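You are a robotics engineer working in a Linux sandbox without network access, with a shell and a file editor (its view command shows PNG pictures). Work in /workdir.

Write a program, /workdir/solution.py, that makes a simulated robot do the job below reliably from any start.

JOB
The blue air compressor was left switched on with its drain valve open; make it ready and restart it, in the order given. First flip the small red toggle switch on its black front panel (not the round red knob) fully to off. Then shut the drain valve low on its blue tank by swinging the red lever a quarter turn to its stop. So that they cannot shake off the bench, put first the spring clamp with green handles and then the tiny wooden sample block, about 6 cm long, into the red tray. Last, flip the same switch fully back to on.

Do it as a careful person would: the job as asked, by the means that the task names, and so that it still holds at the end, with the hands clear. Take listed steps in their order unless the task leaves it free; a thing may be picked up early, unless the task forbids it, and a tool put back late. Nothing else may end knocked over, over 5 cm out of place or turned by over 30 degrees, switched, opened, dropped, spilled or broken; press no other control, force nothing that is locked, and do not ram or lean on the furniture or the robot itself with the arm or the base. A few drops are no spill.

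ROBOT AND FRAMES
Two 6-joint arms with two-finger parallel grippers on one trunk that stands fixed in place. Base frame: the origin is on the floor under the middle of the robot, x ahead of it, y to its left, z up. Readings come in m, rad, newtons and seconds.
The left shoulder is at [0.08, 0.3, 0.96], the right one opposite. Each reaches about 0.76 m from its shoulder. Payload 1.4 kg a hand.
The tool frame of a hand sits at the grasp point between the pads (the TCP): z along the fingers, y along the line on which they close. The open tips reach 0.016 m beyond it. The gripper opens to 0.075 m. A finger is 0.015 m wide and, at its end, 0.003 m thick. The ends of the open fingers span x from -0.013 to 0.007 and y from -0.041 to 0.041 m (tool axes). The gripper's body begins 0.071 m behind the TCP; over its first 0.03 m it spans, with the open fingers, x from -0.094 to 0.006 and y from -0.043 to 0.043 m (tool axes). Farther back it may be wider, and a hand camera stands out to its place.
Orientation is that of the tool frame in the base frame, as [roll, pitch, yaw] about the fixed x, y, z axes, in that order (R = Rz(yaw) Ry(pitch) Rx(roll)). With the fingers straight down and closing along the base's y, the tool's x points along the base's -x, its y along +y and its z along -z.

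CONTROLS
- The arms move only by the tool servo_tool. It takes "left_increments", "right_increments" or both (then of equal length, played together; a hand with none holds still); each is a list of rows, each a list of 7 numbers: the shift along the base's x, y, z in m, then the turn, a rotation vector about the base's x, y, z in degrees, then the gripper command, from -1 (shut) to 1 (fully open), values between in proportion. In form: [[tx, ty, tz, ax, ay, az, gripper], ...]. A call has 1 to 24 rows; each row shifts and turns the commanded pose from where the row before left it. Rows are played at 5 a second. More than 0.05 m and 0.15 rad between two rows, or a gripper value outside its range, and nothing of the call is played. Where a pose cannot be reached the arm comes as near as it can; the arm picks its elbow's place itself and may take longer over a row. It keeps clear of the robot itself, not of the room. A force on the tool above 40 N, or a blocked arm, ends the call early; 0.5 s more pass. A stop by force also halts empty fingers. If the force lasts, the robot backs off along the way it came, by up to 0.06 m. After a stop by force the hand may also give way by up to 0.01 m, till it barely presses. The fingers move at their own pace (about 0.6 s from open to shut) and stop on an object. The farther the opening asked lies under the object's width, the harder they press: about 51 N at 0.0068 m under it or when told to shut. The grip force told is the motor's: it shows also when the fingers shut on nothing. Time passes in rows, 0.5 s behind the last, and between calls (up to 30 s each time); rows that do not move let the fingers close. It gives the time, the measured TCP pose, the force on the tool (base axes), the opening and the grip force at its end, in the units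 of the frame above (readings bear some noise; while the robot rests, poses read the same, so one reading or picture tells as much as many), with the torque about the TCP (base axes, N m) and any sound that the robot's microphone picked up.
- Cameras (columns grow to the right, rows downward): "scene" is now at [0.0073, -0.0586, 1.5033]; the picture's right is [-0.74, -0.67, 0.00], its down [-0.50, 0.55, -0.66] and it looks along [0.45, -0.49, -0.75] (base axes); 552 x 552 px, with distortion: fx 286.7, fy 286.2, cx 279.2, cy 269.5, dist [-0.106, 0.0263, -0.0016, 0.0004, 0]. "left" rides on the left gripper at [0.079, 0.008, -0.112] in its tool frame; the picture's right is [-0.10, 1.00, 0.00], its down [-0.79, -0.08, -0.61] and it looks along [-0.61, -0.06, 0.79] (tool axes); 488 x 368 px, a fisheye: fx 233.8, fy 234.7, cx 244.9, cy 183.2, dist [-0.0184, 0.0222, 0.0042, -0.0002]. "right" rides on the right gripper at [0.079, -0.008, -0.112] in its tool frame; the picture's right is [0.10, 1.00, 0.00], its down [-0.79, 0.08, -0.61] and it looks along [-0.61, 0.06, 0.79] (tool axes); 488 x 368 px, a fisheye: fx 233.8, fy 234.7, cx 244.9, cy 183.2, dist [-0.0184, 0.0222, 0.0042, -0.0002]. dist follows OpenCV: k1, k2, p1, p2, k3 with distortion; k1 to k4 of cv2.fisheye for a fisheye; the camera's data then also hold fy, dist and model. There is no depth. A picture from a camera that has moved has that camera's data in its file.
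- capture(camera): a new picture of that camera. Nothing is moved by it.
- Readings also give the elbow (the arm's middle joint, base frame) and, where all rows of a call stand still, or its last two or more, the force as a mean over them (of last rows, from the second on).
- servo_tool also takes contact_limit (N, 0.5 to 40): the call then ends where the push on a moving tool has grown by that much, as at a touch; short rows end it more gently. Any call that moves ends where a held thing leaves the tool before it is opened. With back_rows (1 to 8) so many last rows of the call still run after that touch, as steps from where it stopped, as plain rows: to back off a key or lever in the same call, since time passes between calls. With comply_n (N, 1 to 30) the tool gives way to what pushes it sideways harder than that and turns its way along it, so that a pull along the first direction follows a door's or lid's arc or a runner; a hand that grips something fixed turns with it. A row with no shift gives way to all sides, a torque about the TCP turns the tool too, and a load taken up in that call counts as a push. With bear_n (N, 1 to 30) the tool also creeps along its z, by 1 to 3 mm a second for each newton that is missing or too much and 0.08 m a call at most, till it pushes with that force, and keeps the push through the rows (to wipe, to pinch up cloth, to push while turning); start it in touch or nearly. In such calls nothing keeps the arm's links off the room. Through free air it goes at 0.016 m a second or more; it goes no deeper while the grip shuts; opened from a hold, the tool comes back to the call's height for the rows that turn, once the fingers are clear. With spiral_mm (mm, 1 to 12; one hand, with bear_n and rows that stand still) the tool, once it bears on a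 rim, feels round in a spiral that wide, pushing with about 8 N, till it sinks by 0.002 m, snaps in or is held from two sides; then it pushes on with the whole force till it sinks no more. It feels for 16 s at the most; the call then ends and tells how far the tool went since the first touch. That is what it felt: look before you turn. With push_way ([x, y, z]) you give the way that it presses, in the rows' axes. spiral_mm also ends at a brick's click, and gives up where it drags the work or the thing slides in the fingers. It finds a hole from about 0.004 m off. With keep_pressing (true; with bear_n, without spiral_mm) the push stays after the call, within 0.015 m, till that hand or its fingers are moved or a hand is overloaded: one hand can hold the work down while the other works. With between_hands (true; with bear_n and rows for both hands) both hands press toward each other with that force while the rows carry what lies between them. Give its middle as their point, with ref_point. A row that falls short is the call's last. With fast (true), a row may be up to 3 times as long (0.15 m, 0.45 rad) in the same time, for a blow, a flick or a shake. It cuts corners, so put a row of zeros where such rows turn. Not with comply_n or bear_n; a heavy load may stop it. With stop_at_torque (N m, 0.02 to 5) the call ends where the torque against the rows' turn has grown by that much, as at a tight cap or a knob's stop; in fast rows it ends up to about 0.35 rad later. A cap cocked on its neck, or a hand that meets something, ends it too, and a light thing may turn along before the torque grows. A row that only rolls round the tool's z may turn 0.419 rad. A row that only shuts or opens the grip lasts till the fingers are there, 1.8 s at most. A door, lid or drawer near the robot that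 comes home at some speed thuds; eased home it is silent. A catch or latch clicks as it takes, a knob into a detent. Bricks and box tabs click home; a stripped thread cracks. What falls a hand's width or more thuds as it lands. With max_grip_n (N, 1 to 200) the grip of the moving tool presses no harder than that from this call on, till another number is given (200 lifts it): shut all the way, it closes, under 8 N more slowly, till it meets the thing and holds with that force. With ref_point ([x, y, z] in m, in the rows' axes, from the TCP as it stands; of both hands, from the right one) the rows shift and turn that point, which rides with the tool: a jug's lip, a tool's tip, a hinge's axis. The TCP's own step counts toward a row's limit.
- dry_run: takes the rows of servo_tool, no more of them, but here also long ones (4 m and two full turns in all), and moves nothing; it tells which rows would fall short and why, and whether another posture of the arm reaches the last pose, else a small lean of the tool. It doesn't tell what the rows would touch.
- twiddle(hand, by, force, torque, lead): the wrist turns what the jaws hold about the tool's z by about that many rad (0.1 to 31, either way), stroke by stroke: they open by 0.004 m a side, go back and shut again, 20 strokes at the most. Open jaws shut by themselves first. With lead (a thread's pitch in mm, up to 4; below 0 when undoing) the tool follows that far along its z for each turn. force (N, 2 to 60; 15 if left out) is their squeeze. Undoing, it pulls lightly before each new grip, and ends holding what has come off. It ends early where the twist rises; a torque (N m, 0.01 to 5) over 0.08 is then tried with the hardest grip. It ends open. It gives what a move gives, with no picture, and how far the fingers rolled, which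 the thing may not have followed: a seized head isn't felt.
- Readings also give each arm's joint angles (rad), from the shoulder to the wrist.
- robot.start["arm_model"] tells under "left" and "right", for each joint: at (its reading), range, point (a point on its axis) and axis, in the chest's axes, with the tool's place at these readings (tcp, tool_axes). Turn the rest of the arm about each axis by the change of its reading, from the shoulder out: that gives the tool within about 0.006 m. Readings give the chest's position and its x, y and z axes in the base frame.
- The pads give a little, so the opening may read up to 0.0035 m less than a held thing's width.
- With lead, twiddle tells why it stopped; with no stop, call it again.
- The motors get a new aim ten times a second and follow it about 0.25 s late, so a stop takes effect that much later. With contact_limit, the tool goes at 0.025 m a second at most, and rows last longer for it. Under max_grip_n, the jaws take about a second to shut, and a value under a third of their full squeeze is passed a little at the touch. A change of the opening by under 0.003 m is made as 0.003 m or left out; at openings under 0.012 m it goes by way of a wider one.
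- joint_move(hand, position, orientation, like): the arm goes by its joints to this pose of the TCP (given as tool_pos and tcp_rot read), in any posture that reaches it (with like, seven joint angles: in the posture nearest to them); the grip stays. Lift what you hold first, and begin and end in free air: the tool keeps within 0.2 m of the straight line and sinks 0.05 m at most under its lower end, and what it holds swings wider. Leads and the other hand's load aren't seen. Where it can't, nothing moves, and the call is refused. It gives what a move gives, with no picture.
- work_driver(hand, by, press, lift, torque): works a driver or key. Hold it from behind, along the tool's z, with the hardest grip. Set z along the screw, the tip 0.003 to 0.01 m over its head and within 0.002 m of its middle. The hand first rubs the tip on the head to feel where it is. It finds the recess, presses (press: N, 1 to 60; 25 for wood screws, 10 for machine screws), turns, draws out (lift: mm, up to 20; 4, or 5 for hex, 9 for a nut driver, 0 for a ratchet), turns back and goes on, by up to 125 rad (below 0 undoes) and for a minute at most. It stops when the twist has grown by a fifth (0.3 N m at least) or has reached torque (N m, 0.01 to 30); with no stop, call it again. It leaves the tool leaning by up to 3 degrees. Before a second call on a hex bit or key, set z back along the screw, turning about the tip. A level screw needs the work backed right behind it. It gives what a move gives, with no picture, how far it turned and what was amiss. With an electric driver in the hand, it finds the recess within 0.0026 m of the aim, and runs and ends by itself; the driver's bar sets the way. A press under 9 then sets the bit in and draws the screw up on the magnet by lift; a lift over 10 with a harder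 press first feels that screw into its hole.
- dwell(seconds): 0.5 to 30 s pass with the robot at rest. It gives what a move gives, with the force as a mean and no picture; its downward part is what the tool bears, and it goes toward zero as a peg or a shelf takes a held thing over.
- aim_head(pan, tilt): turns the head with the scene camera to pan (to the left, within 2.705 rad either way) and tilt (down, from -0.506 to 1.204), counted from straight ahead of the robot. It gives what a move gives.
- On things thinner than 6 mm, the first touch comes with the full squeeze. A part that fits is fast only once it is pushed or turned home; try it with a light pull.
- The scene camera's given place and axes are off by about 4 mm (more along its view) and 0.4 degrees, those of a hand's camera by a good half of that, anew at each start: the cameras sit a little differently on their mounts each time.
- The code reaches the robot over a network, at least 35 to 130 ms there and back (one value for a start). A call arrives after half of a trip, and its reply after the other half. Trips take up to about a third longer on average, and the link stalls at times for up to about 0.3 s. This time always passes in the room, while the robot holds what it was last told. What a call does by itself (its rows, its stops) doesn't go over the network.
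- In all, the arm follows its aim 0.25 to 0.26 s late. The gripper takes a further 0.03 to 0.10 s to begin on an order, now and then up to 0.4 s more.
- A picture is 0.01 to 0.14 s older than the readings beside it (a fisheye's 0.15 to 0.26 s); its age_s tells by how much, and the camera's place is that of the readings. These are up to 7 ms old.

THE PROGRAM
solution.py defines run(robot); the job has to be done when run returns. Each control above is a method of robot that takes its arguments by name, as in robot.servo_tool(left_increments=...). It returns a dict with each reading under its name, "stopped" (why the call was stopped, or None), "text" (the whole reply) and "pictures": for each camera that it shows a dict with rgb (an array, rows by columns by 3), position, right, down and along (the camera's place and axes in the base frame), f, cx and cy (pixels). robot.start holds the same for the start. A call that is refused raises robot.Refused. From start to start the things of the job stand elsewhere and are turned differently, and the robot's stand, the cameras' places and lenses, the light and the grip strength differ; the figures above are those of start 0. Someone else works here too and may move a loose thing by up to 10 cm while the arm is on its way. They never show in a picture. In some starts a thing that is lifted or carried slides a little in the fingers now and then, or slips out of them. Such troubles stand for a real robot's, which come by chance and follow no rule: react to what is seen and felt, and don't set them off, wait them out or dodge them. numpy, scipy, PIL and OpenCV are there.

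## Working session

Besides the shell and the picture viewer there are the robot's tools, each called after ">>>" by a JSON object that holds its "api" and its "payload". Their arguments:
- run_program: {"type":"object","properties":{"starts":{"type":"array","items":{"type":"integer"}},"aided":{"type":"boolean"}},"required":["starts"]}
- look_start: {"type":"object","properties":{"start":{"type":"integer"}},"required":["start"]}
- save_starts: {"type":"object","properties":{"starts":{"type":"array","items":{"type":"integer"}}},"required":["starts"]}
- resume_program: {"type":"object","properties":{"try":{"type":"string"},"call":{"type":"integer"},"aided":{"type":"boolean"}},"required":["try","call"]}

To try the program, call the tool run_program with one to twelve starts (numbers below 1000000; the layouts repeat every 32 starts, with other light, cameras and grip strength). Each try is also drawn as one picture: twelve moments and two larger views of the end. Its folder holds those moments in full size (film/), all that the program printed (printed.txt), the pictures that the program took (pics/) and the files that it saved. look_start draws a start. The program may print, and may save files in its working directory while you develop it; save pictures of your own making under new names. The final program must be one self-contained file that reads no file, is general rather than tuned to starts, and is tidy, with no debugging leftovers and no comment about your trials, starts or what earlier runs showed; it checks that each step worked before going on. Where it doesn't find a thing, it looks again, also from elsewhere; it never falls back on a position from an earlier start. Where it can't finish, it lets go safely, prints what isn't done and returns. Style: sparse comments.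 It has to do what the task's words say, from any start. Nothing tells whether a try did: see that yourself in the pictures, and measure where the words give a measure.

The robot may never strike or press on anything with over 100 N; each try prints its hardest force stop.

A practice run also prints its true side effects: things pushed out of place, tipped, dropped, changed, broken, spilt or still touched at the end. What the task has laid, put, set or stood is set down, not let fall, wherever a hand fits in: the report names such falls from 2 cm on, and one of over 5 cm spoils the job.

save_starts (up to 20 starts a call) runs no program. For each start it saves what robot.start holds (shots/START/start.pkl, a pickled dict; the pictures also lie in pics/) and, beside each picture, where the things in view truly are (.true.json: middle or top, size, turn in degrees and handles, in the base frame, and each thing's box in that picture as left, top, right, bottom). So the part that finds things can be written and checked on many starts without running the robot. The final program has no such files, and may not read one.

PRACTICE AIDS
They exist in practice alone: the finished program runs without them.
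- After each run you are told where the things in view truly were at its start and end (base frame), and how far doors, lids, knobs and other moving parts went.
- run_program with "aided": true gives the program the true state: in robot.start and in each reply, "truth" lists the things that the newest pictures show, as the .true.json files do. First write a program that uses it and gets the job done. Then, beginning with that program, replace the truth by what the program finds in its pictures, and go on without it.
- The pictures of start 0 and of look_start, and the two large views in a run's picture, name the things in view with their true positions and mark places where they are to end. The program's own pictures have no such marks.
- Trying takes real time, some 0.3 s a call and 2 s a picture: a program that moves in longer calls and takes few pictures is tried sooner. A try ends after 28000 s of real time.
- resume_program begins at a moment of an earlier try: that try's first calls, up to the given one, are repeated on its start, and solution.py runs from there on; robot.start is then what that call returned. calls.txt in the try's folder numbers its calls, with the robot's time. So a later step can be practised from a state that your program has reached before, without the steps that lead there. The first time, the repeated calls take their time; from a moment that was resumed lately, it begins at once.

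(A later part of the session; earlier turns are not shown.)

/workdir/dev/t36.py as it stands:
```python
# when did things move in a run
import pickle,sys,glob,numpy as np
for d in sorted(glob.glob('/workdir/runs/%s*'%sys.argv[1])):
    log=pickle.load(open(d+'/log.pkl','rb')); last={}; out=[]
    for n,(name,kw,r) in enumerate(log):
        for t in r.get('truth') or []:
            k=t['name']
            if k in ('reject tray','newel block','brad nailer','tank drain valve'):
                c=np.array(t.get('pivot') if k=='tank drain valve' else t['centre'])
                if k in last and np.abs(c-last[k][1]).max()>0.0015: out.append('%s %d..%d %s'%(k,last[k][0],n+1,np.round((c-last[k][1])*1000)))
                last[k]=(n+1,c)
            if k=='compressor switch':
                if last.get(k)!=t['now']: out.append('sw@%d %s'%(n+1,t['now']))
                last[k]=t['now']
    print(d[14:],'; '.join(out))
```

>>> {"api": "run_program", "payload": {"starts": [42,62,87,56,105,126,112,109], "aided": true}}

```text
start 42: the program ran to its end; ended at 305 s after 164 calls; force stops 0; side effects: none; picture: runs/028_start42/film.png
truly, at the start (base frame, m): tank drain valve middle [0.634, -0.621, 0.951], turned to 90.0 degrees (shut 0.0, open 90.0); spring clamp middle [0.476, -0.359, 0.89], turned 40.0 degrees; reject tray middle [0.398, -0.603, 0.91], turned 45.0 degrees; oak sample middle [0.304, -0.508, 0.889], turned 171.0 degrees; spring clamp handle middle [0.508, -0.384, 0.89], turned to -0.0 degrees (shut 0.0, open 38.0); vise screw middle [0.685, 0.118, 0.888], turned to 3547.5 degrees (shut 0.0, open 7200.0); pulls drawer middle [0.347, -0.662, 0.761], slid to 0.0 (shut 0.0, open 0.328); newel block middle [0.693, -0.269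, 0.924], turned -55.0 degrees; vise jaw middle [0.757, 0.092, 0.955], slid to 0.0493 (shut 0.0, open 0.1)
truly, at the end (base frame, m): tank drain valve middle [0.621, -0.634, 0.931], turned to -0.0 degrees (shut 0.0, open 90.0); spring clamp middle [0.445, -0.626, 0.894], turned -137.0 degrees; reject tray middle [0.398, -0.603, 0.91], turned 45.0 degrees; oak sample middle [0.336, -0.623, 0.893], turned 30.0 degrees; nailer trigger middle [0.162, -0.749, 0.906], slid to -0.0 (shut 0.0, open 0.006); nailer safety nose middle [0.211, -0.624, 0.906], slid to -0.0 (shut 0.0, open 0.006); brad nailer middle [0.206, -0.765, 0.906], turned 45.0 degrees; nailer magazine middle [0.289, -0.714, 0.904], slid to 0.0 (shut 0.0, open 0.11); nailer magazine catch middle [0.345, -0.751, 0.906], turned to -0.0 degrees (shut 0.0, open 14.0); spring clamp handle middle [0.411, -0.603, 0.894], turned to -0.0 degrees (shut 0.0, open 38.0)
truly, parts that move: tank drain valve turns from 0 (shut) to 90 (open) degrees: 90 at the start, -0 to 90 on the way, -0 at the end; spring clamp handle turns from 0 (shut) to 38 (open) degrees: -0 at the start, -0 to -0 on the way, -0 at the end; vise screw turns from 0 (shut) to 7200 (open) degrees: 3547.5 at the start, 3547.5 to 3547.5 on the way, 3547.5 at the end; pulls drawer slides from 0 (shut) to 328 (open) mm: 0 at the start, 0 to 0 on the way, 0 at the end; vise jaw slides from 0 (shut) to 100 (open) mm: 49.3 at the start, 49.3 to 49.3 on the way, 49.3 at the end; air regulator knob turns from -90 (shut) to 90 (open) degrees: 45 at the start, 45 to 45 on the way, 45 at the end; safety valve ring slides from 0 (shut) to 8 (open) mm: -0 at the start, -0 to -0 on the way, -0 at the end; nailer trigger slides from 0 (shut) to 6 (open) mm: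 -0 at the start, -0 to -0 on the way, -0 at the end
Done: switch off
Done: drain valve shut
Done: clamp into the tray
Done: block into the tray
Done: switch on

start 62: the program ran to its end; ended at 382 s after 225 calls; force stops 0; side effects: none; picture: runs/028_start62/film.png
truly, at the start (base frame, m): compressor switch middle [0.731, -0.02, 1.064], turned to 24.0 degrees (shut -24.0, open 24.0); tank drain valve middle [0.737, 0.01, 0.951], turned to 90.0 degrees (shut 0.0, open 90.0); spring clamp middle [0.557, 0.177, 0.89], turned -26.0 degrees; reject tray middle [0.545, -0.132, 0.91], turned 98.0 degrees; oak sample middle [0.405, -0.158, 0.889], turned 73.0 degrees; nailer safety nose middle [0.44, -0.292, 0.906], slid to -0.0 (shut 0.0, open 0.006); brad nailer middle [0.537, -0.395, 0.906], turned 90.0 degrees; newel block middle [0.53, 0.3, 0.924], turned -10.0 degrees; nailer magazine middle [0.56, -0.301, 0.904], slid to 0.0 (shut 0.0, open 0.11); spring clamp handle middle [0.547, 0.138, 0.89], turned to -0.0 degrees (shut 0.0, open 38.0); pulls drawer middle [0.564, -0.223, 0.761], slid to 0.0 (shut 0.0, open 0.328); hinges drawer middle [0.564, 0.393, 0.761], slid to 0.0 (shut 0.0, open 0.328); vise jaw middle [0.32, 0.6, 0.955], slid to 0.0493 (shut 0.0, open 0.1); nailer magazine catch middle [0.625, -0.286, 0.906], turned to -0.0 degrees (shut 0.0, open 14.0)
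truly, at the end (base frame, m): compressor switch middle [0.731, -0.02, 1.064], turned to 24.0 degrees (shut -24.0, open 24.0); tank drain valve middle [0.738, -0.01, 0.931], turned to -0.0 degrees (shut 0.0, open 90.0); spring clamp middle [0.587, -0.105, 0.894], turned -53.0 degrees; reject tray middle [0.545, -0.132, 0.91], turned 98.0 degrees; oak sample middle [0.535, -0.185, 0.893], turned -7.0 degrees; vise jaw middle [0.32, 0.6, 0.955], slid to 0.0493 (shut 0.0, open 0.1); vise screw middle [0.251, 0.568, 0.888], turned to 3547.5 degrees (shut 0.0, open 7200.0); nailer trigger middle [0.494, -0.415, 0.906], slid to -0.0 (shut 0.0, open 0.006); brad nailer middle [0.537, -0.395, 0.906], turned 90.0 degrees; nailer safety nose middle [0.44, -0.292, 0.906], slid to -0.0 (shut 0.0, open 0.006); nailer magazine middle [0.56, -0.301, 0.904], slid to 0.0 (shut 0.0, open 0.11); newel block middle [0.53, 0.3, 0.924], turned -10.0 degrees; niche back middle [0.43, -0.75, 0.886], turned -93.0 degrees; nailer magazine catch middle [0.625, -0.286, 0.906], turned to -0.0 degrees (shut 0.0, open 14.0)
truly, parts that move: compressor switch turns from -24 (shut) to 24 (open) degrees: 24 at the start, -24 to 24 on the way, 24 at the end; tank drain valve turns from 0 (shut) to 90 (open) degrees: 90 at the start, -0 to 90 on the way, -0 at the end; nailer safety nose slides from 0 (shut) to 6 (open) mm: -0 at the start, -0 to -0 on the way, -0 at the end; nailer magazine slides from 0 (shut) to 110 (open) mm: 0 at the start, 0 to 0 on the way, 0 at the end; spring clamp handle turns from 0 (shut) to 38 (open) degrees: -0 at the start, -0 to -0 on the way, -0 at the end; pulls drawer slides from 0 (shut) to 328 (open) mm: 0 at the start, 0 to 0 on the way, 0 at the end; hinges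 drawer slides from 0 (shut) to 328 (open) mm: 0 at the start, 0 to 0 on the way, 0 at the end; vise jaw slides from 0 (shut) to 100 (open) mm: 49.3 at the start, 49.3 to 49.3 on the way, 49.3 at the end
Done: switch off
Done: drain valve shut
Done: clamp into the tray
Done: block into the tray
Done: switch on

start 87: the program ran to its end; ended at 356 s after 226 calls; force stops 0; side effects: none; picture: runs/028_start87/film.png
truly, at the start (base frame, m): compressor switch middle [0.731, -0.07, 1.064], turned to 24.0 degrees (shut -24.0, open 24.0); tank drain valve middle [0.737, -0.04, 0.951], turned to 90.0 degrees (shut 0.0, open 90.0); spring clamp middle [0.539, 0.054, 0.89], turned -118.0 degrees; reject tray middle [0.558, -0.195, 0.91], turned 90.0 degrees; oak sample middle [0.387, 0.019, 0.889], turned -122.0 degrees; vise screw middle [0.251, 0.518, 0.888], turned to 3547.5 degrees (shut 0.0, open 7200.0); newel block middle [0.53, 0.25, 0.924], turned -10.0 degrees; brad nailer middle [0.537, -0.445, 0.906], turned 90.0 degrees; nailer magazine middle [0.56, -0.351, 0.904], slid to 0.0 (shut 0.0, open 0.11); vise jaw middle [0.32, 0.55, 0.955], slid to 0.0493 (shut 0.0, open 0.1); pulls drawer middle [0.564, -0.273, 0.761], slid to 0.0 (shut 0.0, open 0.328); hinges drawer middle [0.564, 0.343, 0.761], slid to 0.0 (shut 0.0, open 0.328); spring clamp handle middle [0.5, 0.064, 0.89], turned to -0.0 degrees (shut 0.0, open 38.0)
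truly, at the end (base frame, m): compressor switch middle [0.731, -0.07, 1.064], turned to 24.0 degrees (shut -24.0, open 24.0); tank drain valve middle [0.738, -0.06, 0.931], turned to -0.0 degrees (shut 0.0, open 90.0); spring clamp middle [0.594, -0.192, 0.894], turned -75.0 degrees; reject tray middle [0.557, -0.198, 0.91], turned 91.0 degrees; oak sample middle [0.505, -0.243, 0.893], turned -90.0 degrees; vise jaw middle [0.32, 0.55, 0.955], slid to 0.0493 (shut 0.0, open 0.1); vise screw middle [0.251, 0.518, 0.888], turned to 3547.5 degrees (shut 0.0, open 7200.0); nailer trigger middle [0.494, -0.465, 0.906], slid to -0.0 (shut 0.0, open 0.006); brad nailer middle [0.537, -0.445, 0.906], turned 90.0 degrees; nailer safety nose middle [0.44, -0.342, 0.906], slid to -0.0 (shut 0.0, open 0.006); newel block middle [0.53, 0.25, 0.924], turned -10.0 degrees; nailer magazine middle [0.56, -0.351, 0.904], slid to 0.0 (shut 0.0, open 0.11); niche back middle [0.43, -0.8, 0.886], turned -93.0 degrees; nailer magazine catch middle [0.625, -0.336, 0.906], turned to -0.0 degrees (shut 0.0, open 14.0)
truly, parts that move: compressor switch turns from -24 (shut) to 24 (open) degrees: 24 at the start, -24 to 24 on the way, 24 at the end; tank drain valve turns from 0 (shut) to 90 (open) degrees: 90 at the start, -0 to 90 on the way, -0 at the end; vise screw turns from 0 (shut) to 7200 (open) degrees: 3547.5 at the start, 3547.5 to 3547.5 on the way, 3547.5 at the end; nailer magazine slides from 0 (shut) to 110 (open) mm: 0 at the start, 0 to 0 on the way, 0 at the end; vise jaw slides from 0 (shut) to 100 (open) mm: 49.3 at the start, 49.3 to 49.3 on the way, 49.3 at the end; pulls drawer slides from 0 (shut) to 328 (open) mm: 0 at the start, 0 to 0 on the way, 0 at the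 end; hinges drawer slides from 0 (shut) to 328 (open) mm: 0 at the start, 0 to 0 on the way, 0 at the end; spring clamp handle turns from 0 (shut) to 38 (open) degrees: -0 at the start, -0 to -0 on the way, -0 at the end
Done: switch off
Done: drain valve shut
Done: clamp into the tray
Done: block into the tray
Done: switch on

start 56: the program ran to its end; ended at 384 s after 234 calls; force stops 0; side effects: none; picture: runs/028_start56/film.png
truly, at the start (base frame, m): compressor switch middle [0.731, -0.07, 1.064], turned to 24.0 degrees (shut -24.0, open 24.0); tank drain valve middle [0.737, -0.04, 0.951], turned to 90.0 degrees (shut 0.0, open 90.0); spring clamp middle [0.447, 0.057, 0.89], turned 43.0 degrees; reject tray middle [0.558, -0.195, 0.91], turned 90.0 degrees; oak sample middle [0.418, -0.096, 0.889], turned 26.0 degrees; vise screw middle [0.251, 0.518, 0.888], turned to 3547.5 degrees (shut 0.0, open 7200.0); newel block middle [0.53, 0.25, 0.924], turned -10.0 degrees; vise jaw middle [0.32, 0.55, 0.955], slid to 0.0493 (shut 0.0, open 0.1); brad nailer middle [0.537, -0.445, 0.906], turned 90.0 degrees; nailer magazine middle [0.56, -0.351, 0.904], slid to 0.0 (shut 0.0, open 0.11); pulls drawer middle [0.564, -0.273, 0.761], slid to 0.0 (shut 0.0, open 0.328); hinges drawer middle [0.564, 0.343, 0.761], slid to 0.0 (shut 0.0, open 0.328); spring clamp handle middle [0.48, 0.034, 0.89], turned to -0.0 degrees (shut 0.0, open 38.0)
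truly, at the end (base frame, m): compressor switch middle [0.731, -0.07, 1.064], turned to 24.0 degrees (shut -24.0, open 24.0); tank drain valve middle [0.738, -0.06, 0.931], turned to -0.0 degrees (shut 0.0, open 90.0); spring clamp middle [0.552, -0.197, 0.894], turned 76.0 degrees; reject tray middle [0.556, -0.194, 0.91], turned 91.0 degrees; oak sample middle [0.516, -0.128, 0.893], turned 91.0 degrees; vise jaw middle [0.32, 0.55, 0.955], slid to 0.0493 (shut 0.0, open 0.1); vise screw middle [0.251, 0.518, 0.888], turned to 3547.5 degrees (shut 0.0, open 7200.0); nailer trigger middle [0.494, -0.465, 0.906], slid to -0.0 (shut 0.0, open 0.006); brad nailer middle [0.537, -0.445, 0.906], turned 90.0 degrees; nailer safety nose middle [0.44, -0.342, 0.906], slid to -0.0 (shut 0.0, open 0.006); newel block middle [0.53, 0.25, 0.924], turned -10.0 degrees; nailer magazine middle [0.56, -0.351, 0.904], slid to 0.0 (shut 0.0, open 0.11); niche back middle [0.43, -0.8, 0.886], turned -93.0 degrees; nailer magazine catch middle [0.625, -0.336, 0.906], turned to -0.0 degrees (shut 0.0, open 14.0); mixing cup middle [0.42, 0.86, 0.93], turned -90.0 degrees
truly, parts that move: compressor switch turns from -24 (shut) to 24 (open) degrees: 24 at the start, -24 to 24 on the way, 24 at the end; tank drain valve turns from 0 (shut) to 90 (open) degrees: 90 at the start, -0 to 90 on the way, -0 at the end; vise screw turns from 0 (shut) to 7200 (open) degrees: 3547.5 at the start, 3547.5 to 3547.5 on the way, 3547.5 at the end; vise jaw slides from 0 (shut) to 100 (open) mm: 49.3 at the start, 49.3 to 49.3 on the way, 49.3 at the end; nailer magazine slides from 0 (shut) to 110 (open) mm: 0 at the start, 0 to 0 on the way, 0 at the end; pulls drawer slides from 0 (shut) to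 328 (open) mm: 0 at the start, 0 to 0 on the way, 0 at the end; hinges drawer slides from 0 (shut) to 328 (open) mm: 0 at the start, 0 to 0 on the way, 0 at the end; spring clamp handle turns from 0 (shut) to 38 (open) degrees: -0 at the start, -0 to -0 on the way, -0 at the end
Done: switch off
Done: drain valve shut
Done: clamp into the tray
Done: block into the tray
Done: switch on

start 105: the program ran to its end; ended at 320 s after 173 calls; force stops 0; side effects: none; picture: runs/028_start105/film.png
truly, at the start (base frame, m): compressor switch middle [0.731, -0.07, 1.064], turned to 24.0 degrees (shut -24.0, open 24.0); tank drain valve middle [0.737, -0.04, 0.951], turned to 90.0 degrees (shut 0.0, open 90.0); spring clamp middle [0.495, 0.056, 0.89], turned -124.0 degrees; reject tray middle [0.558, -0.195, 0.91], turned 90.0 degrees; oak sample middle [0.361, -0.164, 0.889], turned -140.0 degrees; vise screw middle [0.251, 0.518, 0.888], turned to 3547.5 degrees (shut 0.0, open 7200.0); newel block middle [0.53, 0.25, 0.924], turned -10.0 degrees; brad nailer middle [0.537, -0.445, 0.906], turned 90.0 degrees; nailer magazine middle [0.56, -0.351, 0.904], slid to 0.0 (shut 0.0, open 0.11); vise jaw middle [0.32, 0.55, 0.955], slid to 0.0493 (shut 0.0, open 0.1); spring clamp handle middle [0.458, 0.071, 0.89], turned to -0.0 degrees (shut 0.0, open 38.0); pulls drawer middle [0.564, -0.273, 0.761], slid to 0.0 (shut 0.0, open 0.328); hinges drawer middle [0.564, 0.343, 0.761], slid to 0.0 (shut 0.0, open 0.328)
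truly, at the end (base frame, m): compressor switch middle [0.731, -0.07, 1.064], turned to 24.0 degrees (shut -24.0, open 24.0); tank drain valve middle [0.738, -0.06, 0.932], turned to 0.3 degrees (shut 0.0, open 90.0); spring clamp middle [0.6, -0.168, 0.894], turned -91.0 degrees; reject tray middle [0.558, -0.19, 0.91], turned 89.0 degrees; oak sample middle [0.513, -0.222, 0.893], turned 89.0 degrees; vise jaw middle [0.32, 0.55, 0.955], slid to 0.0493 (shut 0.0, open 0.1); vise screw middle [0.251, 0.518, 0.888], turned to 3547.5 degrees (shut 0.0, open 7200.0); nailer trigger middle [0.494, -0.465, 0.906], slid to -0.0 (shut 0.0, open 0.006); brad nailer middle [0.537, -0.445, 0.906], turned 90.0 degrees; nailer safety nose middle [0.44, -0.342, 0.906], slid to -0.0 (shut 0.0, open 0.006); nailer magazine middle [0.56, -0.351, 0.904], slid to 0.0 (shut 0.0, open 0.11); newel block middle [0.53, 0.25, 0.924], turned -10.0 degrees; niche back middle [0.43, -0.8, 0.886], turned -93.0 degrees; nailer magazine catch middle [0.625, -0.336, 0.906], turned to -0.0 degrees (shut 0.0, open 14.0)
truly, parts that move: compressor switch turns from -24 (shut) to 24 (open) degrees: 24 at the start, -24 to 24 on the way, 24 at the end; tank drain valve turns from 0 (shut) to 90 (open) degrees: 90 at the start, 0.3 to 90 on the way, 0.3 at the end; vise screw turns from 0 (shut) to 7200 (open) degrees: 3547.5 at the start, 3547.5 to 3547.5 on the way, 3547.5 at the end; nailer magazine slides from 0 (shut) to 110 (open) mm: 0 at the start, 0 to 0 on the way, 0 at the end; vise jaw slides from 0 (shut) to 100 (open) mm: 49.3 at the start, 49.3 to 49.3 on the way, 49.3 at the end; spring clamp handle turns from 0 (shut) to 38 (open) degrees: -0 at the start, -0 to -0 on the way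, -0 at the end; pulls drawer slides from 0 (shut) to 328 (open) mm: 0 at the start, 0 to 0 on the way, 0 at the end; hinges drawer slides from 0 (shut) to 328 (open) mm: 0 at the start, 0 to 0 on the way, 0 at the end
Done: switch off
Done: drain valve shut
Done: clamp into the tray
Done: block into the tray
Done: switch on

start 126: the program ran to its end; ended at 364 s after 198 calls; force stops 0; side effects: none; picture: runs/028_start126/film.png
truly, at the start (base frame, m): compressor switch middle [0.731, -0.02, 1.064], turned to 24.0 degrees (shut -24.0, open 24.0); tank drain valve middle [0.737, 0.01, 0.951], turned to 90.0 degrees (shut 0.0, open 90.0); spring clamp middle [0.557, 0.177, 0.89], turned -26.0 degrees; reject tray middle [0.545, -0.132, 0.91], turned 98.0 degrees; oak sample middle [0.405, -0.158, 0.889], turned 73.0 degrees; nailer safety nose middle [0.44, -0.292, 0.906], slid to -0.0 (shut 0.0, open 0.006); brad nailer middle [0.537, -0.395, 0.906], turned 90.0 degrees; newel block middle [0.53, 0.3, 0.924], turned -10.0 degrees; nailer magazine middle [0.56, -0.301, 0.904], slid to 0.0 (shut 0.0, open 0.11); vise screw middle [0.251, 0.568, 0.888], turned to 3547.5 degrees (shut 0.0, open 7200.0); spring clamp handle middle [0.547, 0.138, 0.89], turned to -0.0 degrees (shut 0.0, open 38.0); pulls drawer middle [0.564, -0.223, 0.761], slid to 0.0 (shut 0.0, open 0.328); hinges drawer middle [0.564, 0.393, 0.761], slid to 0.0 (shut 0.0, open 0.328); vise jaw middle [0.32, 0.6, 0.955], slid to 0.0493 (shut 0.0, open 0.1); nailer magazine catch middle [0.625, -0.286, 0.906], turned to -0.0 degrees (shut 0.0, open 14.0)
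truly, at the end (base frame, m): compressor switch middle [0.731, -0.02, 1.064], turned to 24.0 degrees (shut -24.0, open 24.0); tank drain valve middle [0.738, -0.01, 0.931], turned to -0.0 degrees (shut 0.0, open 90.0); spring clamp middle [0.585, -0.106, 0.894], turned -52.0 degrees; reject tray middle [0.545, -0.132, 0.91], turned 98.0 degrees; oak sample middle [0.527, -0.187, 0.893], turned 8.0 degrees; vise jaw middle [0.32, 0.6, 0.955], slid to 0.0493 (shut 0.0, open 0.1); nailer trigger middle [0.494, -0.415, 0.906], slid to -0.0 (shut 0.0, open 0.006); brad nailer middle [0.537, -0.395, 0.906], turned 90.0 degrees; vise screw middle [0.251, 0.568, 0.888], turned to 3547.5 degrees (shut 0.0, open 7200.0); nailer safety nose middle [0.44, -0.292, 0.906], slid to -0.0 (shut 0.0, open 0.006); nailer magazine middle [0.56, -0.301, 0.904], slid to 0.0 (shut 0.0, open 0.11); newel block middle [0.53, 0.3, 0.924], turned -10.0 degrees; niche back middle [0.43, -0.75, 0.886], turned -93.0 degrees; nailer magazine catch middle [0.625, -0.286, 0.906], turned to -0.0 degrees (shut 0.0, open 14.0)
truly, parts that move: compressor switch turns from -24 (shut) to 24 (open) degrees: 24 at the start, -24 to 24 on the way, 24 at the end; tank drain valve turns from 0 (shut) to 90 (open) degrees: 90 at the start, -0 to 90 on the way, -0 at the end; nailer safety nose slides from 0 (shut) to 6 (open) mm: -0 at the start, -0 to -0 on the way, -0 at the end; nailer magazine slides from 0 (shut) to 110 (open) mm: 0 at the start, 0 to 0 on the way, 0 at the end; vise screw turns from 0 (shut) to 7200 (open) degrees: 3547.5 at the start, 3547.5 to 3547.5 on the way, 3547.5 at the end; spring clamp handle turns from 0 (shut) to 38 (open) degrees: -0 at the start, -0 to -0 on the way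, -0 at the end; pulls drawer slides from 0 (shut) to 328 (open) mm: 0 at the start, 0 to 0 on the way, 0 at the end; hinges drawer slides from 0 (shut) to 328 (open) mm: 0 at the start, 0 to 0 on the way, 0 at the end
Done: switch off
Done: drain valve shut
Done: clamp into the tray
Done: block into the tray
Done: switch on

start 112: the program ran to its end; ended at 343 s after 180 calls; force stops 0; side effects: none; picture: runs/028_start112/film.png
truly, at the start (base frame, m): compressor switch middle [0.681, -0.12, 1.064], turned to 24.0 degrees (shut -24.0, open 24.0); tank drain valve middle [0.687, -0.09, 0.951], turned to 90.0 degrees (shut 0.0, open 90.0); spring clamp middle [0.463, -0.01, 0.89], turned 18.0 degrees; reject tray middle [0.463, -0.272, 0.91], turned 0.0 degrees; oak sample middle [0.301, -0.164, 0.889], turned 65.0 degrees; nailer safety nose middle [0.39, -0.392, 0.906], slid to -0.0 (shut 0.0, open 0.006); vise jaw middle [0.27, 0.5, 0.955], slid to 0.0493 (shut 0.0, open 0.1); newel block middle [0.48, 0.2, 0.924], turned -10.0 degrees; vise screw middle [0.201, 0.468, 0.888], turned to 3547.5 degrees (shut 0.0, open 7200.0); nailer trigger middle [0.444, -0.515, 0.906], slid to -0.0 (shut 0.0, open 0.006); brad nailer middle [0.487, -0.495, 0.906], turned 90.0 degrees; nailer magazine middle [0.51, -0.401, 0.904], slid to 0.0 (shut 0.0, open 0.11); hinges drawer middle [0.514, 0.293, 0.761], slid to 0.0 (shut 0.0, open 0.328); nailer magazine catch middle [0.575, -0.386, 0.906], turned to -0.0 degrees (shut 0.0, open 14.0); spring clamp handle middle [0.484, -0.045, 0.89], turned to -0.0 degrees (shut 0.0, open 38.0); pulls drawer middle [0.514, -0.323, 0.761], slid to 0.0 (shut 0.0, open 0.328)
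truly, at the end (base frame, m): compressor switch middle [0.681, -0.12, 1.064], turned to 24.0 degrees (shut -24.0, open 24.0); tank drain valve middle [0.687, -0.11, 0.931], turned to -0.0 degrees (shut 0.0, open 90.0); spring clamp middle [0.463, -0.235, 0.894], turned 0.0 degrees; reject tray middle [0.463, -0.272, 0.91], turned -1.0 degrees; oak sample middle [0.506, -0.324, 0.893], turned 179.0 degrees; vise jaw middle [0.27, 0.5, 0.955], slid to 0.0493 (shut 0.0, open 0.1); nailer trigger middle [0.444, -0.515, 0.906], slid to -0.0 (shut 0.0, open 0.006); brad nailer middle [0.487, -0.495, 0.906], turned 90.0 degrees; nailer safety nose middle [0.39, -0.392, 0.906], slid to -0.0 (shut 0.0, open 0.006); newel block middle [0.48, 0.2, 0.924], turned -10.0 degrees; nailer magazine middle [0.51, -0.401, 0.904], slid to 0.0 (shut 0.0, open 0.11); vise screw middle [0.201, 0.468, 0.888], turned to 3547.5 degrees (shut 0.0, open 7200.0); nailer magazine catch middle [0.575, -0.386, 0.906], turned to -0.0 degrees (shut 0.0, open 14.0); spring clamp handle middle [0.472, -0.274, 0.894], turned to -0.0 degrees (shut 0.0, open 38.0); niche back middle [0.38, -0.85, 0.886], turned -93.0 degrees; hinges drawer middle [0.514, 0.293, 0.761], slid to 0.0 (shut 0.0, open 0.328)
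truly, parts that move: compressor switch turns from -24 (shut) to 24 (open) degrees: 24 at the start, -24 to 24 on the way, 24 at the end; tank drain valve turns from 0 (shut) to 90 (open) degrees: 90 at the start, -0 to 90 on the way, -0 at the end; nailer safety nose slides from 0 (shut) to 6 (open) mm: -0 at the start, -0 to -0 on the way, -0 at the end; vise jaw slides from 0 (shut) to 100 (open) mm: 49.3 at the start, 49.3 to 49.3 on the way, 49.3 at the end; vise screw turns from 0 (shut) to 7200 (open) degrees: 3547.5 at the start, 3547.5 to 3547.5 on the way, 3547.5 at the end; nailer trigger slides from 0 (shut) to 6 (open) mm: -0 at the start, -0 to -0 on the way, -0 at the end; nailer magazine slides from 0 (shut) to 110 (open) mm: 0 at the start, 0 to 0 on the way, 0 at the end; hinges drawer slides from 0 (shut) to 328 (open) mm: 0 at the start, 0 to 0 on the way, 0 at the end
Done: switch off
Done: drain valve shut
Done: clamp into the tray
Done: block into the tray
Done: switch on

start 109: the program ran to its end; ended at 364 s after 191 calls; force stops 0; side effects: none; picture: runs/028_start109/film.png
truly, at the start (base frame, m): compressor switch middle [0.731, -0.07, 1.064], turned to 24.0 degrees (shut -24.0, open 24.0); tank drain valve middle [0.737, -0.04, 0.951], turned to 90.0 degrees (shut 0.0, open 90.0); spring clamp middle [0.39, 0.114, 0.89], turned 62.0 degrees; reject tray middle [0.558, -0.195, 0.91], turned 90.0 degrees; oak sample middle [0.434, -0.184, 0.889], turned 71.0 degrees; vise screw middle [0.251, 0.518, 0.888], turned to 3547.5 degrees (shut 0.0, open 7200.0); spring clamp handle middle [0.429, 0.102, 0.89], turned to -0.0 degrees (shut 0.0, open 38.0); newel block middle [0.53, 0.25, 0.924], turned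 -10.0 degrees; brad nailer middle [0.537, -0.445, 0.906], turned 90.0 degrees; nailer magazine middle [0.56, -0.351, 0.904], slid to 0.0 (shut 0.0, open 0.11); vise jaw middle [0.32, 0.55, 0.955], slid to 0.0493 (shut 0.0, open 0.1); pulls drawer middle [0.564, -0.273, 0.761], slid to 0.0 (shut 0.0, open 0.328); hinges drawer middle [0.564, 0.343, 0.761], slid to 0.0 (shut 0.0, open 0.328)
truly, at the end (base frame, m): compressor switch middle [0.731, -0.07, 1.064], turned to 24.0 degrees (shut -24.0, open 24.0); tank drain valve middle [0.737, -0.059, 0.931], turned to -0.0 degrees (shut 0.0, open 90.0); spring clamp middle [0.573, -0.196, 0.894], turned 75.0 degrees; reject tray middle [0.56, -0.194, 0.91], turned 89.0 degrees; oak sample middle [0.544, -0.148, 0.893], turned 88.0 degrees; vise jaw middle [0.32, 0.55, 0.955], slid to 0.0493 (shut 0.0, open 0.1); nailer trigger middle [0.494, -0.465, 0.906], slid to -0.0 (shut 0.0, open 0.006); brad nailer middle [0.537, -0.445, 0.906], turned 90.0 degrees; vise screw middle [0.251, 0.518, 0.888], turned to 3547.5 degrees (shut 0.0, open 7200.0); nailer safety nose middle [0.44, -0.342, 0.906], slid to -0.0 (shut 0.0, open 0.006); nailer magazine middle [0.56, -0.351, 0.904], slid to 0.0 (shut 0.0, open 0.11); newel block middle [0.53, 0.25, 0.924], turned -10.0 degrees; niche back middle [0.43, -0.8, 0.886], turned -93.0 degrees; nailer magazine catch middle [0.625, -0.336, 0.906], turned to -0.0 degrees (shut 0.0, open 14.0)
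truly, parts that move: compressor switch turns from -24 (shut) to 24 (open) degrees: 24 at the start, -24 to 24 on the way, 24 at the end; tank drain valve turns from 0 (shut) to 90 (open) degrees: 90 at the start, -0 to 90 on the way, -0 at the end; vise screw turns from 0 (shut) to 7200 (open) degrees: 3547.5 at the start, 3547.5 to 3547.5 on the way, 3547.5 at the end; spring clamp handle turns from 0 (shut) to 38 (open) degrees: -0 at the start, -0 to -0 on the way, -0 at the end; nailer magazine slides from 0 (shut) to 110 (open) mm: 0 at the start, 0 to 0 on the way, 0 at the end; vise jaw slides from 0 (shut) to 100 (open) mm: 49.3 at the start, 49.3 to 49.3 on the way, 49.3 at the end; pulls drawer slides from 0 (shut) to 328 (open) mm: 0 at the start, 0 to 0 on the way, 0 at the end; hinges drawer slides from 0 (shut) to 328 (open) mm: 0 at the start, 0 to 0 on the way, 0 at the end
Done: switch off
Done: drain valve shut
Done: clamp into the tray
Done: block into the tray
Done: switch on
```

```bash
cd /workdir
cp -r dev/parts dev/parts_v25; python dev/t36.py 028; for r in runs/028*; do echo "== $r"; grep -c . $r/trace.txt; grep "BLOCK\|STOPP\|NOT \|TROUBLE\|stroke\|gripped\|down " $r/trace.txt | cut -c1-130; done
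```

```text
028_start105 sw@1 24.0; sw@3 23.9; sw@23 1.7; sw@24 -3.7; sw@25 -9.7; sw@27 -24.0; reject tray 141..142 [0. 5. 0.]; sw@160 -1.6; sw@161 3.8; sw@162 9.6; sw@163 9.7; sw@164 24.0; sw@165 22.8; sw@166 24.0
028_start109 sw@1 24.0; sw@3 23.9; sw@23 2.1; sw@24 -3.4; sw@25 -9.3; sw@26 -9.2; sw@27 -24.0; reject tray 148..149 [2. 1. 0.]; sw@177 -2.7; sw@178 2.8; sw@179 8.9; sw@180 14.8; sw@181 15.1; sw@182 24.0; sw@183 22.8; sw@184 24.0
028_start112 sw@1 24.0; sw@3 23.9; sw@22 1.9; sw@23 -3.9; sw@24 -9.6; sw@25 -15.1; sw@27 -24.0; sw@59 -23.9; sw@167 -3.2; sw@168 2.0; sw@169 7.5; sw@170 13.5; sw@172 24.0
028_start126 sw@1 24.0; sw@3 23.9; sw@22 2.5; sw@23 -3.3; sw@24 -8.9; sw@25 -14.2; sw@26 -14.1; sw@27 -24.0; sw@185 -1.0; sw@186 4.0; sw@187 9.7; sw@188 9.4; sw@189 24.0; sw@190 23.0; sw@191 24.0
028_start42 sw@13 23.9; sw@22 2.8; sw@23 -2.7; sw@24 -8.6; sw@26 -24.0; sw@151 -3.0; sw@152 2.3; sw@153 7.9; sw@154 13.7; sw@156 24.0; sw@157 23.4; sw@158 24.0
028_start56 sw@1 24.0; sw@3 23.9; sw@23 2.4; sw@24 -3.5; sw@25 -9.0; sw@26 -14.8; sw@27 -14.5; sw@28 -24.0; reject tray 202..203 [-2.  1.  0.]; sw@221 -2.6; sw@222 3.1; sw@223 8.2; sw@225 24.0
028_start62 sw@1 24.0; sw@3 23.9; sw@23 2.8; sw@24 -3.0; sw@25 -8.8; sw@26 -14.1; sw@28 -24.0; sw@211 -4.9; sw@212 -0.4; sw@213 5.6; sw@214 11.7; sw@215 11.5; sw@216 23.8; sw@217 23.4; sw@218 24.0
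028_start87 sw@1 24.0; sw@4 23.9; sw@22 2.5; sw@23 -3.6; sw@24 -8.7; sw@25 -14.5; sw@27 -24.0; reject tray 194..195 [ 0. -4.  0.]; sw@213 0.7; sw@214 5.8; sw@215 11.6; sw@216 11.3; sw@217 23.5; sw@218 23.4; sw@219 24.0
== runs/028_start105
204
[ 11  21.2] stroke switch right from 24: cost 1.42 ypr [  0.   2. -90.] sw 0 lead 22 turn 11 open 0.037 gaps [ 4. 29. 89.]
[ 34  61.7] stroke valve right from 88: cost 4.95 ypr [   0.   12. -100.] sw 1 lead 78 turn 40 open 0.073 gaps [ 4. 12. 27.]
[ 58  90.3] stroke valve left from 54: cost 3.95 ypr [ -15.    8. -100.] sw 0 lead 46 turn 11 open 0.073 gaps [ 4. 19. 18.]
[ 95 164.4] gripped clamp 0.0408 [ 1. -0.  2.] [-1.1  0.2  1.7]
[103 183.5] down 0.0408 [2. 0. 2.] [-3.3 -1.4  2.6]
[130 254.7] gripped block 0.059 [ 1. -1.  1.] [-0.4 -0.2  5.3]
[141 272.9] down 0.059 [ 0. -1. -3.] [-9.9 -1.2  0.7]
[146 277.8] look block NOT SEEN 0.15
[149 285.7] stroke switch right from -24: cost 1.32 ypr [  0.   0. -95.] sw 0 lead 24 turn 11 open 0.037 gaps [  3.  57. 118.]
== runs/028_start109
214
[ 11  22.3] stroke switch right from 24: cost 1.43 ypr [  0.   2. -90.] sw 0 lead 22 turn 11 open 0.037 gaps [ 4. 29. 89.]
[ 34  62.1] stroke valve right from 89: cost 4.60 ypr [   0.   12. -100.] sw 1 lead 79 turn 34 open 0.073 gaps [ 4. 15. 28.]
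[ 57  90.7] stroke valve right from 61: cost 3.54 ypr [  -5.   12. -100.] sw 0 lead 52 turn 29 open 0.073 gaps [ 4. 13. 25.]
[ 98 158.9] gripped clamp 0.0408 [-0. -0.  0.] [4.9 5.9 2.3]
[109 182.0] down 0.0408 [ 2. -0.  2.] [0.3 0.1 2.7]
[130 246.4] gripped block 0.0 [4. 1. 7.] [ 0.7 -0.1 -0.7]
[148 304.4] gripped block 0.0598 [-1. -1.  1.] [-1.2  0.1 -0.7]
[160 319.6] down 0.0598 [ 4.  2. 10.] [-2.7 -0.6  2.4]
[165 324.9] stroke switch right from -24: cost 1.02 ypr [ -0.  -2. -90.] sw 0 lead 22 turn 17 open 0.037 gaps [  2.  52. 113.]
== runs/028_start112
206
[ 10  19.7] stroke switch right from 24: cost 1.02 ypr [  0.   2. -90.] sw 0 lead 22 turn 17 open 0.037 gaps [ 2. 38. 63.]
[ 34  60.9] stroke valve right from 88: cost 3.94 ypr [ -25.    8. -100.] sw 0 lead 82 turn 69 open 0.073 gaps [ 3. 10. 20.]
[ 63  97.6] stroke valve right from 29: cost 1.67 ypr [-25.   8. -88.] sw 0 lead 34 turn 40 open 0.072 gaps [ 6. 11. 16.]
[104 167.2] gripped clamp 0.0437 [-1. -0.  2.] [-2.8 -1.4  0.2]
[114 189.3] down 0.0433 [2. 1. 7.] [-7.4 -2.   3.6]
[122 208.2] look clamp NOT SEEN 0.60
[141 285.2] gripped block 0.0593 [1. 0. 0.] [3.6 1.3 1.7]
[147 294.7] look clamp NOT SEEN 0.30
[151 300.8] down 0.0593 [-1.  1. -4.] [-7.5  0.4 -1.9]
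[156 306.6] stroke switch right from -24: cost 1.02 ypr [  0.  -2. -90.] sw 0 lead 22 turn 17 open 0.037 gaps [  2.  67. 112.]
== runs/028_start126
225
[ 10  20.2] stroke switch left from 24: cost 1.02 ypr [  0.   2. -90.] sw 0 lead 22 turn 17 open 0.037 gaps [ 2. 37. 62.]
[ 34  60.4] stroke valve left from 89: cost 5.34 ypr [ -20.    8. -100.] sw 0 lead 82 turn 40 open 0.073 gaps [ 3.  8. 22.]
[ 58  89.0] stroke valve left from 58: cost 3.97 ypr [ -20.    8. -100.] sw 0 lead 52 turn 34 open 0.073 gaps [ 3.  8. 19.]
[ 98 151.8] gripped clamp 0.0406 [-1.  1.  1.] [-2.6  0.4 -0.1]
[105 162.4] down 0.0406 [1. 1. 1.] [-5.2  2.5  1.6]
[123 199.4] gripped clamp 0.0427 [-2. -2.  1.] [-1.9 -1.5 -0.1]
[133 220.1] down 0.0409 [1. 1. 6.] [-10.3  -4.3  -0.4]
[138 225.8] look clamp NOT SEEN 0.59
[157 303.4] gripped block 0.029 [ 1. -0.  3.] [2.3 1.2 0.3]
[163 310.8] look clamp NOT SEEN 0.62
[167 317.3] down 0.0287 [3. 1. 7.] [-9.6 -1.8  1.3]
[172 322.5] stroke switch left from -24: cost 1.45 ypr [ -5.  -0. -95.] sw 0 lead 24 turn 11 open 0.037 gaps [  3.  60. 118.]
== runs/028_start42
194
[ 10  20.6] stroke switch right from 24: cost 1.42 ypr [  0.   2. -90.] sw 0 lead 22 turn 11 open 0.037 gaps [ 4. 31. 90.]
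[ 33  59.2] stroke valve right from 87: cost 4.15 ypr [ -10.    8. -106.] sw 0 lead 72 turn 40 open 0.073 gaps [ 5. 12. 13.]
[ 57  88.0] stroke valve right from 53: cost 3.10 ypr [-10.  12. -94.] sw 0 lead 51 turn 23 open 0.073 gaps [ 3. 16. 33.]
[ 93 150.5] gripped clamp 0.0418 [0. 0. 1.] [-0.8 -0.6  0.4]
[103 176.4] down 0.0418 [ 3. -1.  5.] [-5.2  4.1  0.1]
[124 244.1] gripped block 0.0292 [ 1. -0. -0.] [ 3.3 -1.7  2.1]
[134 261.4] down 0.029 [ 0. -2.  4.] [-4.8  4.   0.8]
[139 266.8] stroke switch right from -24: cost 1.02 ypr [  0.  -2. -90.] sw 0 lead 22 turn 17 open 0.037 gaps [  2.  53. 113.]
== runs/028_start56
259
[ 11  21.9] stroke switch left from 24: cost 1.29 ypr [ -5.   2. -85.] sw 0 lead 22 turn 17 open 0.037 gaps [ 2. 48. 68.]
[ 35  61.9] stroke valve right from 89: cost 4.70 ypr [   0.   12. -106.] sw 1 lead 72 turn 46 open 0.073 gaps [ 4. 11. 19.]
[ 45  83.4] stroke valve left from 90: cost 4.80 ypr [  -5.   12. -100.] sw 0 lead 81 turn 23 open 0.073 gaps [ 4. 20. 28.]
[ 71 122.2] stroke valve left from 70: cost 3.72 ypr [ -10.    8. -106.] sw 0 lead 56 turn 34 open 0.073 gaps [ 5. 12. 12.]
[ 78 129.7] BLOCKED
[ 86 136.8] BLOCKED
[ 88 139.8] stroke valve left from 69: cost 3.93 ypr [ -10.    8. -100.] sw 0 lead 61 turn 17 open 0.073 gaps [ 5. 16. 20.]
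[112 166.4] stroke valve left from 30: cost 2.83 ypr [-10.  12. -94.] sw 0 lead 28 turn 11 open 0.073 gaps [ 3. 16. 27.]
[157 241.5] gripped clamp 0.0103 [1. 0. 2.] [2.5 2.  7.6]
[172 270.7] down 0.0103 [5. 4. 8.] [-10.3  -0.5   0.2]
[191 327.7] gripped block 0.0292 [ 0.  1. -0.] [-0.8 -1.9  1.6]
[202 343.4] down 0.0292 [-1. -0.  4.] [4.  0.8 4.6]
[207 348.1] stroke switch right from -24: cost 1.79 ypr [ 10.  -2. -85.] sw 0 lead 23 turn 11 open 0.037 gaps [  3.  56. 116.]
== runs/028_start62
253
[ 11  22.3] stroke switch left from 24: cost 1.02 ypr [  0.   2. -90.] sw 0 lead 22 turn 17 open 0.037 gaps [ 2. 33. 62.]
[ 35  63.3] stroke valve left from 88: cost 5.79 ypr [ -20.    8. -100.] sw 0 lead 81 turn 40 open 0.073 gaps [ 3.  5. 21.]
[ 59  92.6] stroke valve left from 53: cost 3.98 ypr [-25.   8. -94.] sw 0 lead 52 turn 29 open 0.073 gaps [ 4.  6. 27.]
[ 81 119.6] stroke valve left from 23: cost 3.16 ypr [-25.  12. -88.] sw 0 lead 30 turn 17 open 0.071 gaps [ 4.  7. 31.]
[115 177.3] gripped clamp 0.0425 [-0.  1.  1.] [ 7.6 -2.6  1. ]
[125 192.5] down 0.0425 [-0. -1. -1.] [-5.2  4.7 -1.1]
[145 231.4] gripped clamp 0.0421 [ 2.  0. -0.] [-4.  -4.2  0.4]
[157 254.5] down 0.0414 [1. 1. 8.] [3.8 2.1 4.2]
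[162 259.7] look clamp NOT SEEN 0.59
[181 318.5] gripped block 0.0295 [ 1. -0. -0.] [-2.1 -0.7  1.8]
[187 326.3] look clamp NOT SEEN 0.60
[193 334.9] down 0.0292 [1. 1. 4.] [-10.6  -2.3   0.5]
[198 339.8] stroke switch left from -24: cost 1.36 ypr [ -5.  -4. -95.] sw 0 lead 20 turn 17 open 0.037 gaps [  3.  60. 100.]
== runs/028_start87
258
[ 10  19.7] stroke switch left from 24: cost 1.05 ypr [  0.   2. -90.] sw 0 lead 22 turn 17 open 0.037 gaps [ 2. 42. 62.]
[ 34  61.6] stroke valve left from 87: cost 4.32 ypr [  -5.   12. -100.] sw 0 lead 78 turn 29 open 0.073 gaps [ 4. 18. 28.]
[ 59  90.7] stroke valve left from 64: cost 3.49 ypr [ -10.    8. -100.] sw 0 lead 55 turn 23 open 0.073 gaps [ 5. 14. 20.]
[ 83 117.5] stroke valve left from 11: cost 2.31 ypr [ -15.   12. -100.] sw 0 lead 4 turn 17 open 0.067 gaps [ 3. 12. 13.]
[ 96 130.8] BLOCKED
[ 98 133.7] stroke valve left from 12: cost 2.32 ypr [ -15.   12. -100.] sw 0 lead 5 turn 17 open 0.067 gaps [ 3. 13. 13.]
[143 203.8] gripped clamp 0.0449 [13. 11.  2.] [-4.  -2.4  0.5]
[156 227.1] down 0.0445 [-0. -0.  0.] [2.7 0.6 3.9]
[181 292.9] gripped block 0.0592 [-1.  1.  2.] [ 0.6 -0.2  8.1]
[187 300.9] look clamp NOT SEEN 0.43
[194 310.4] down 0.0592 [1. 0. 1.] [-9.7 -0.4  1.6]
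[199 315.2] look block NOT SEEN 0.34
[202 322.0] stroke switch right from -24: cost 1.11 ypr [  0.   2. -90.] sw 0 lead 26 turn 11 open 0.037 gaps [  3.  67. 129.]
```

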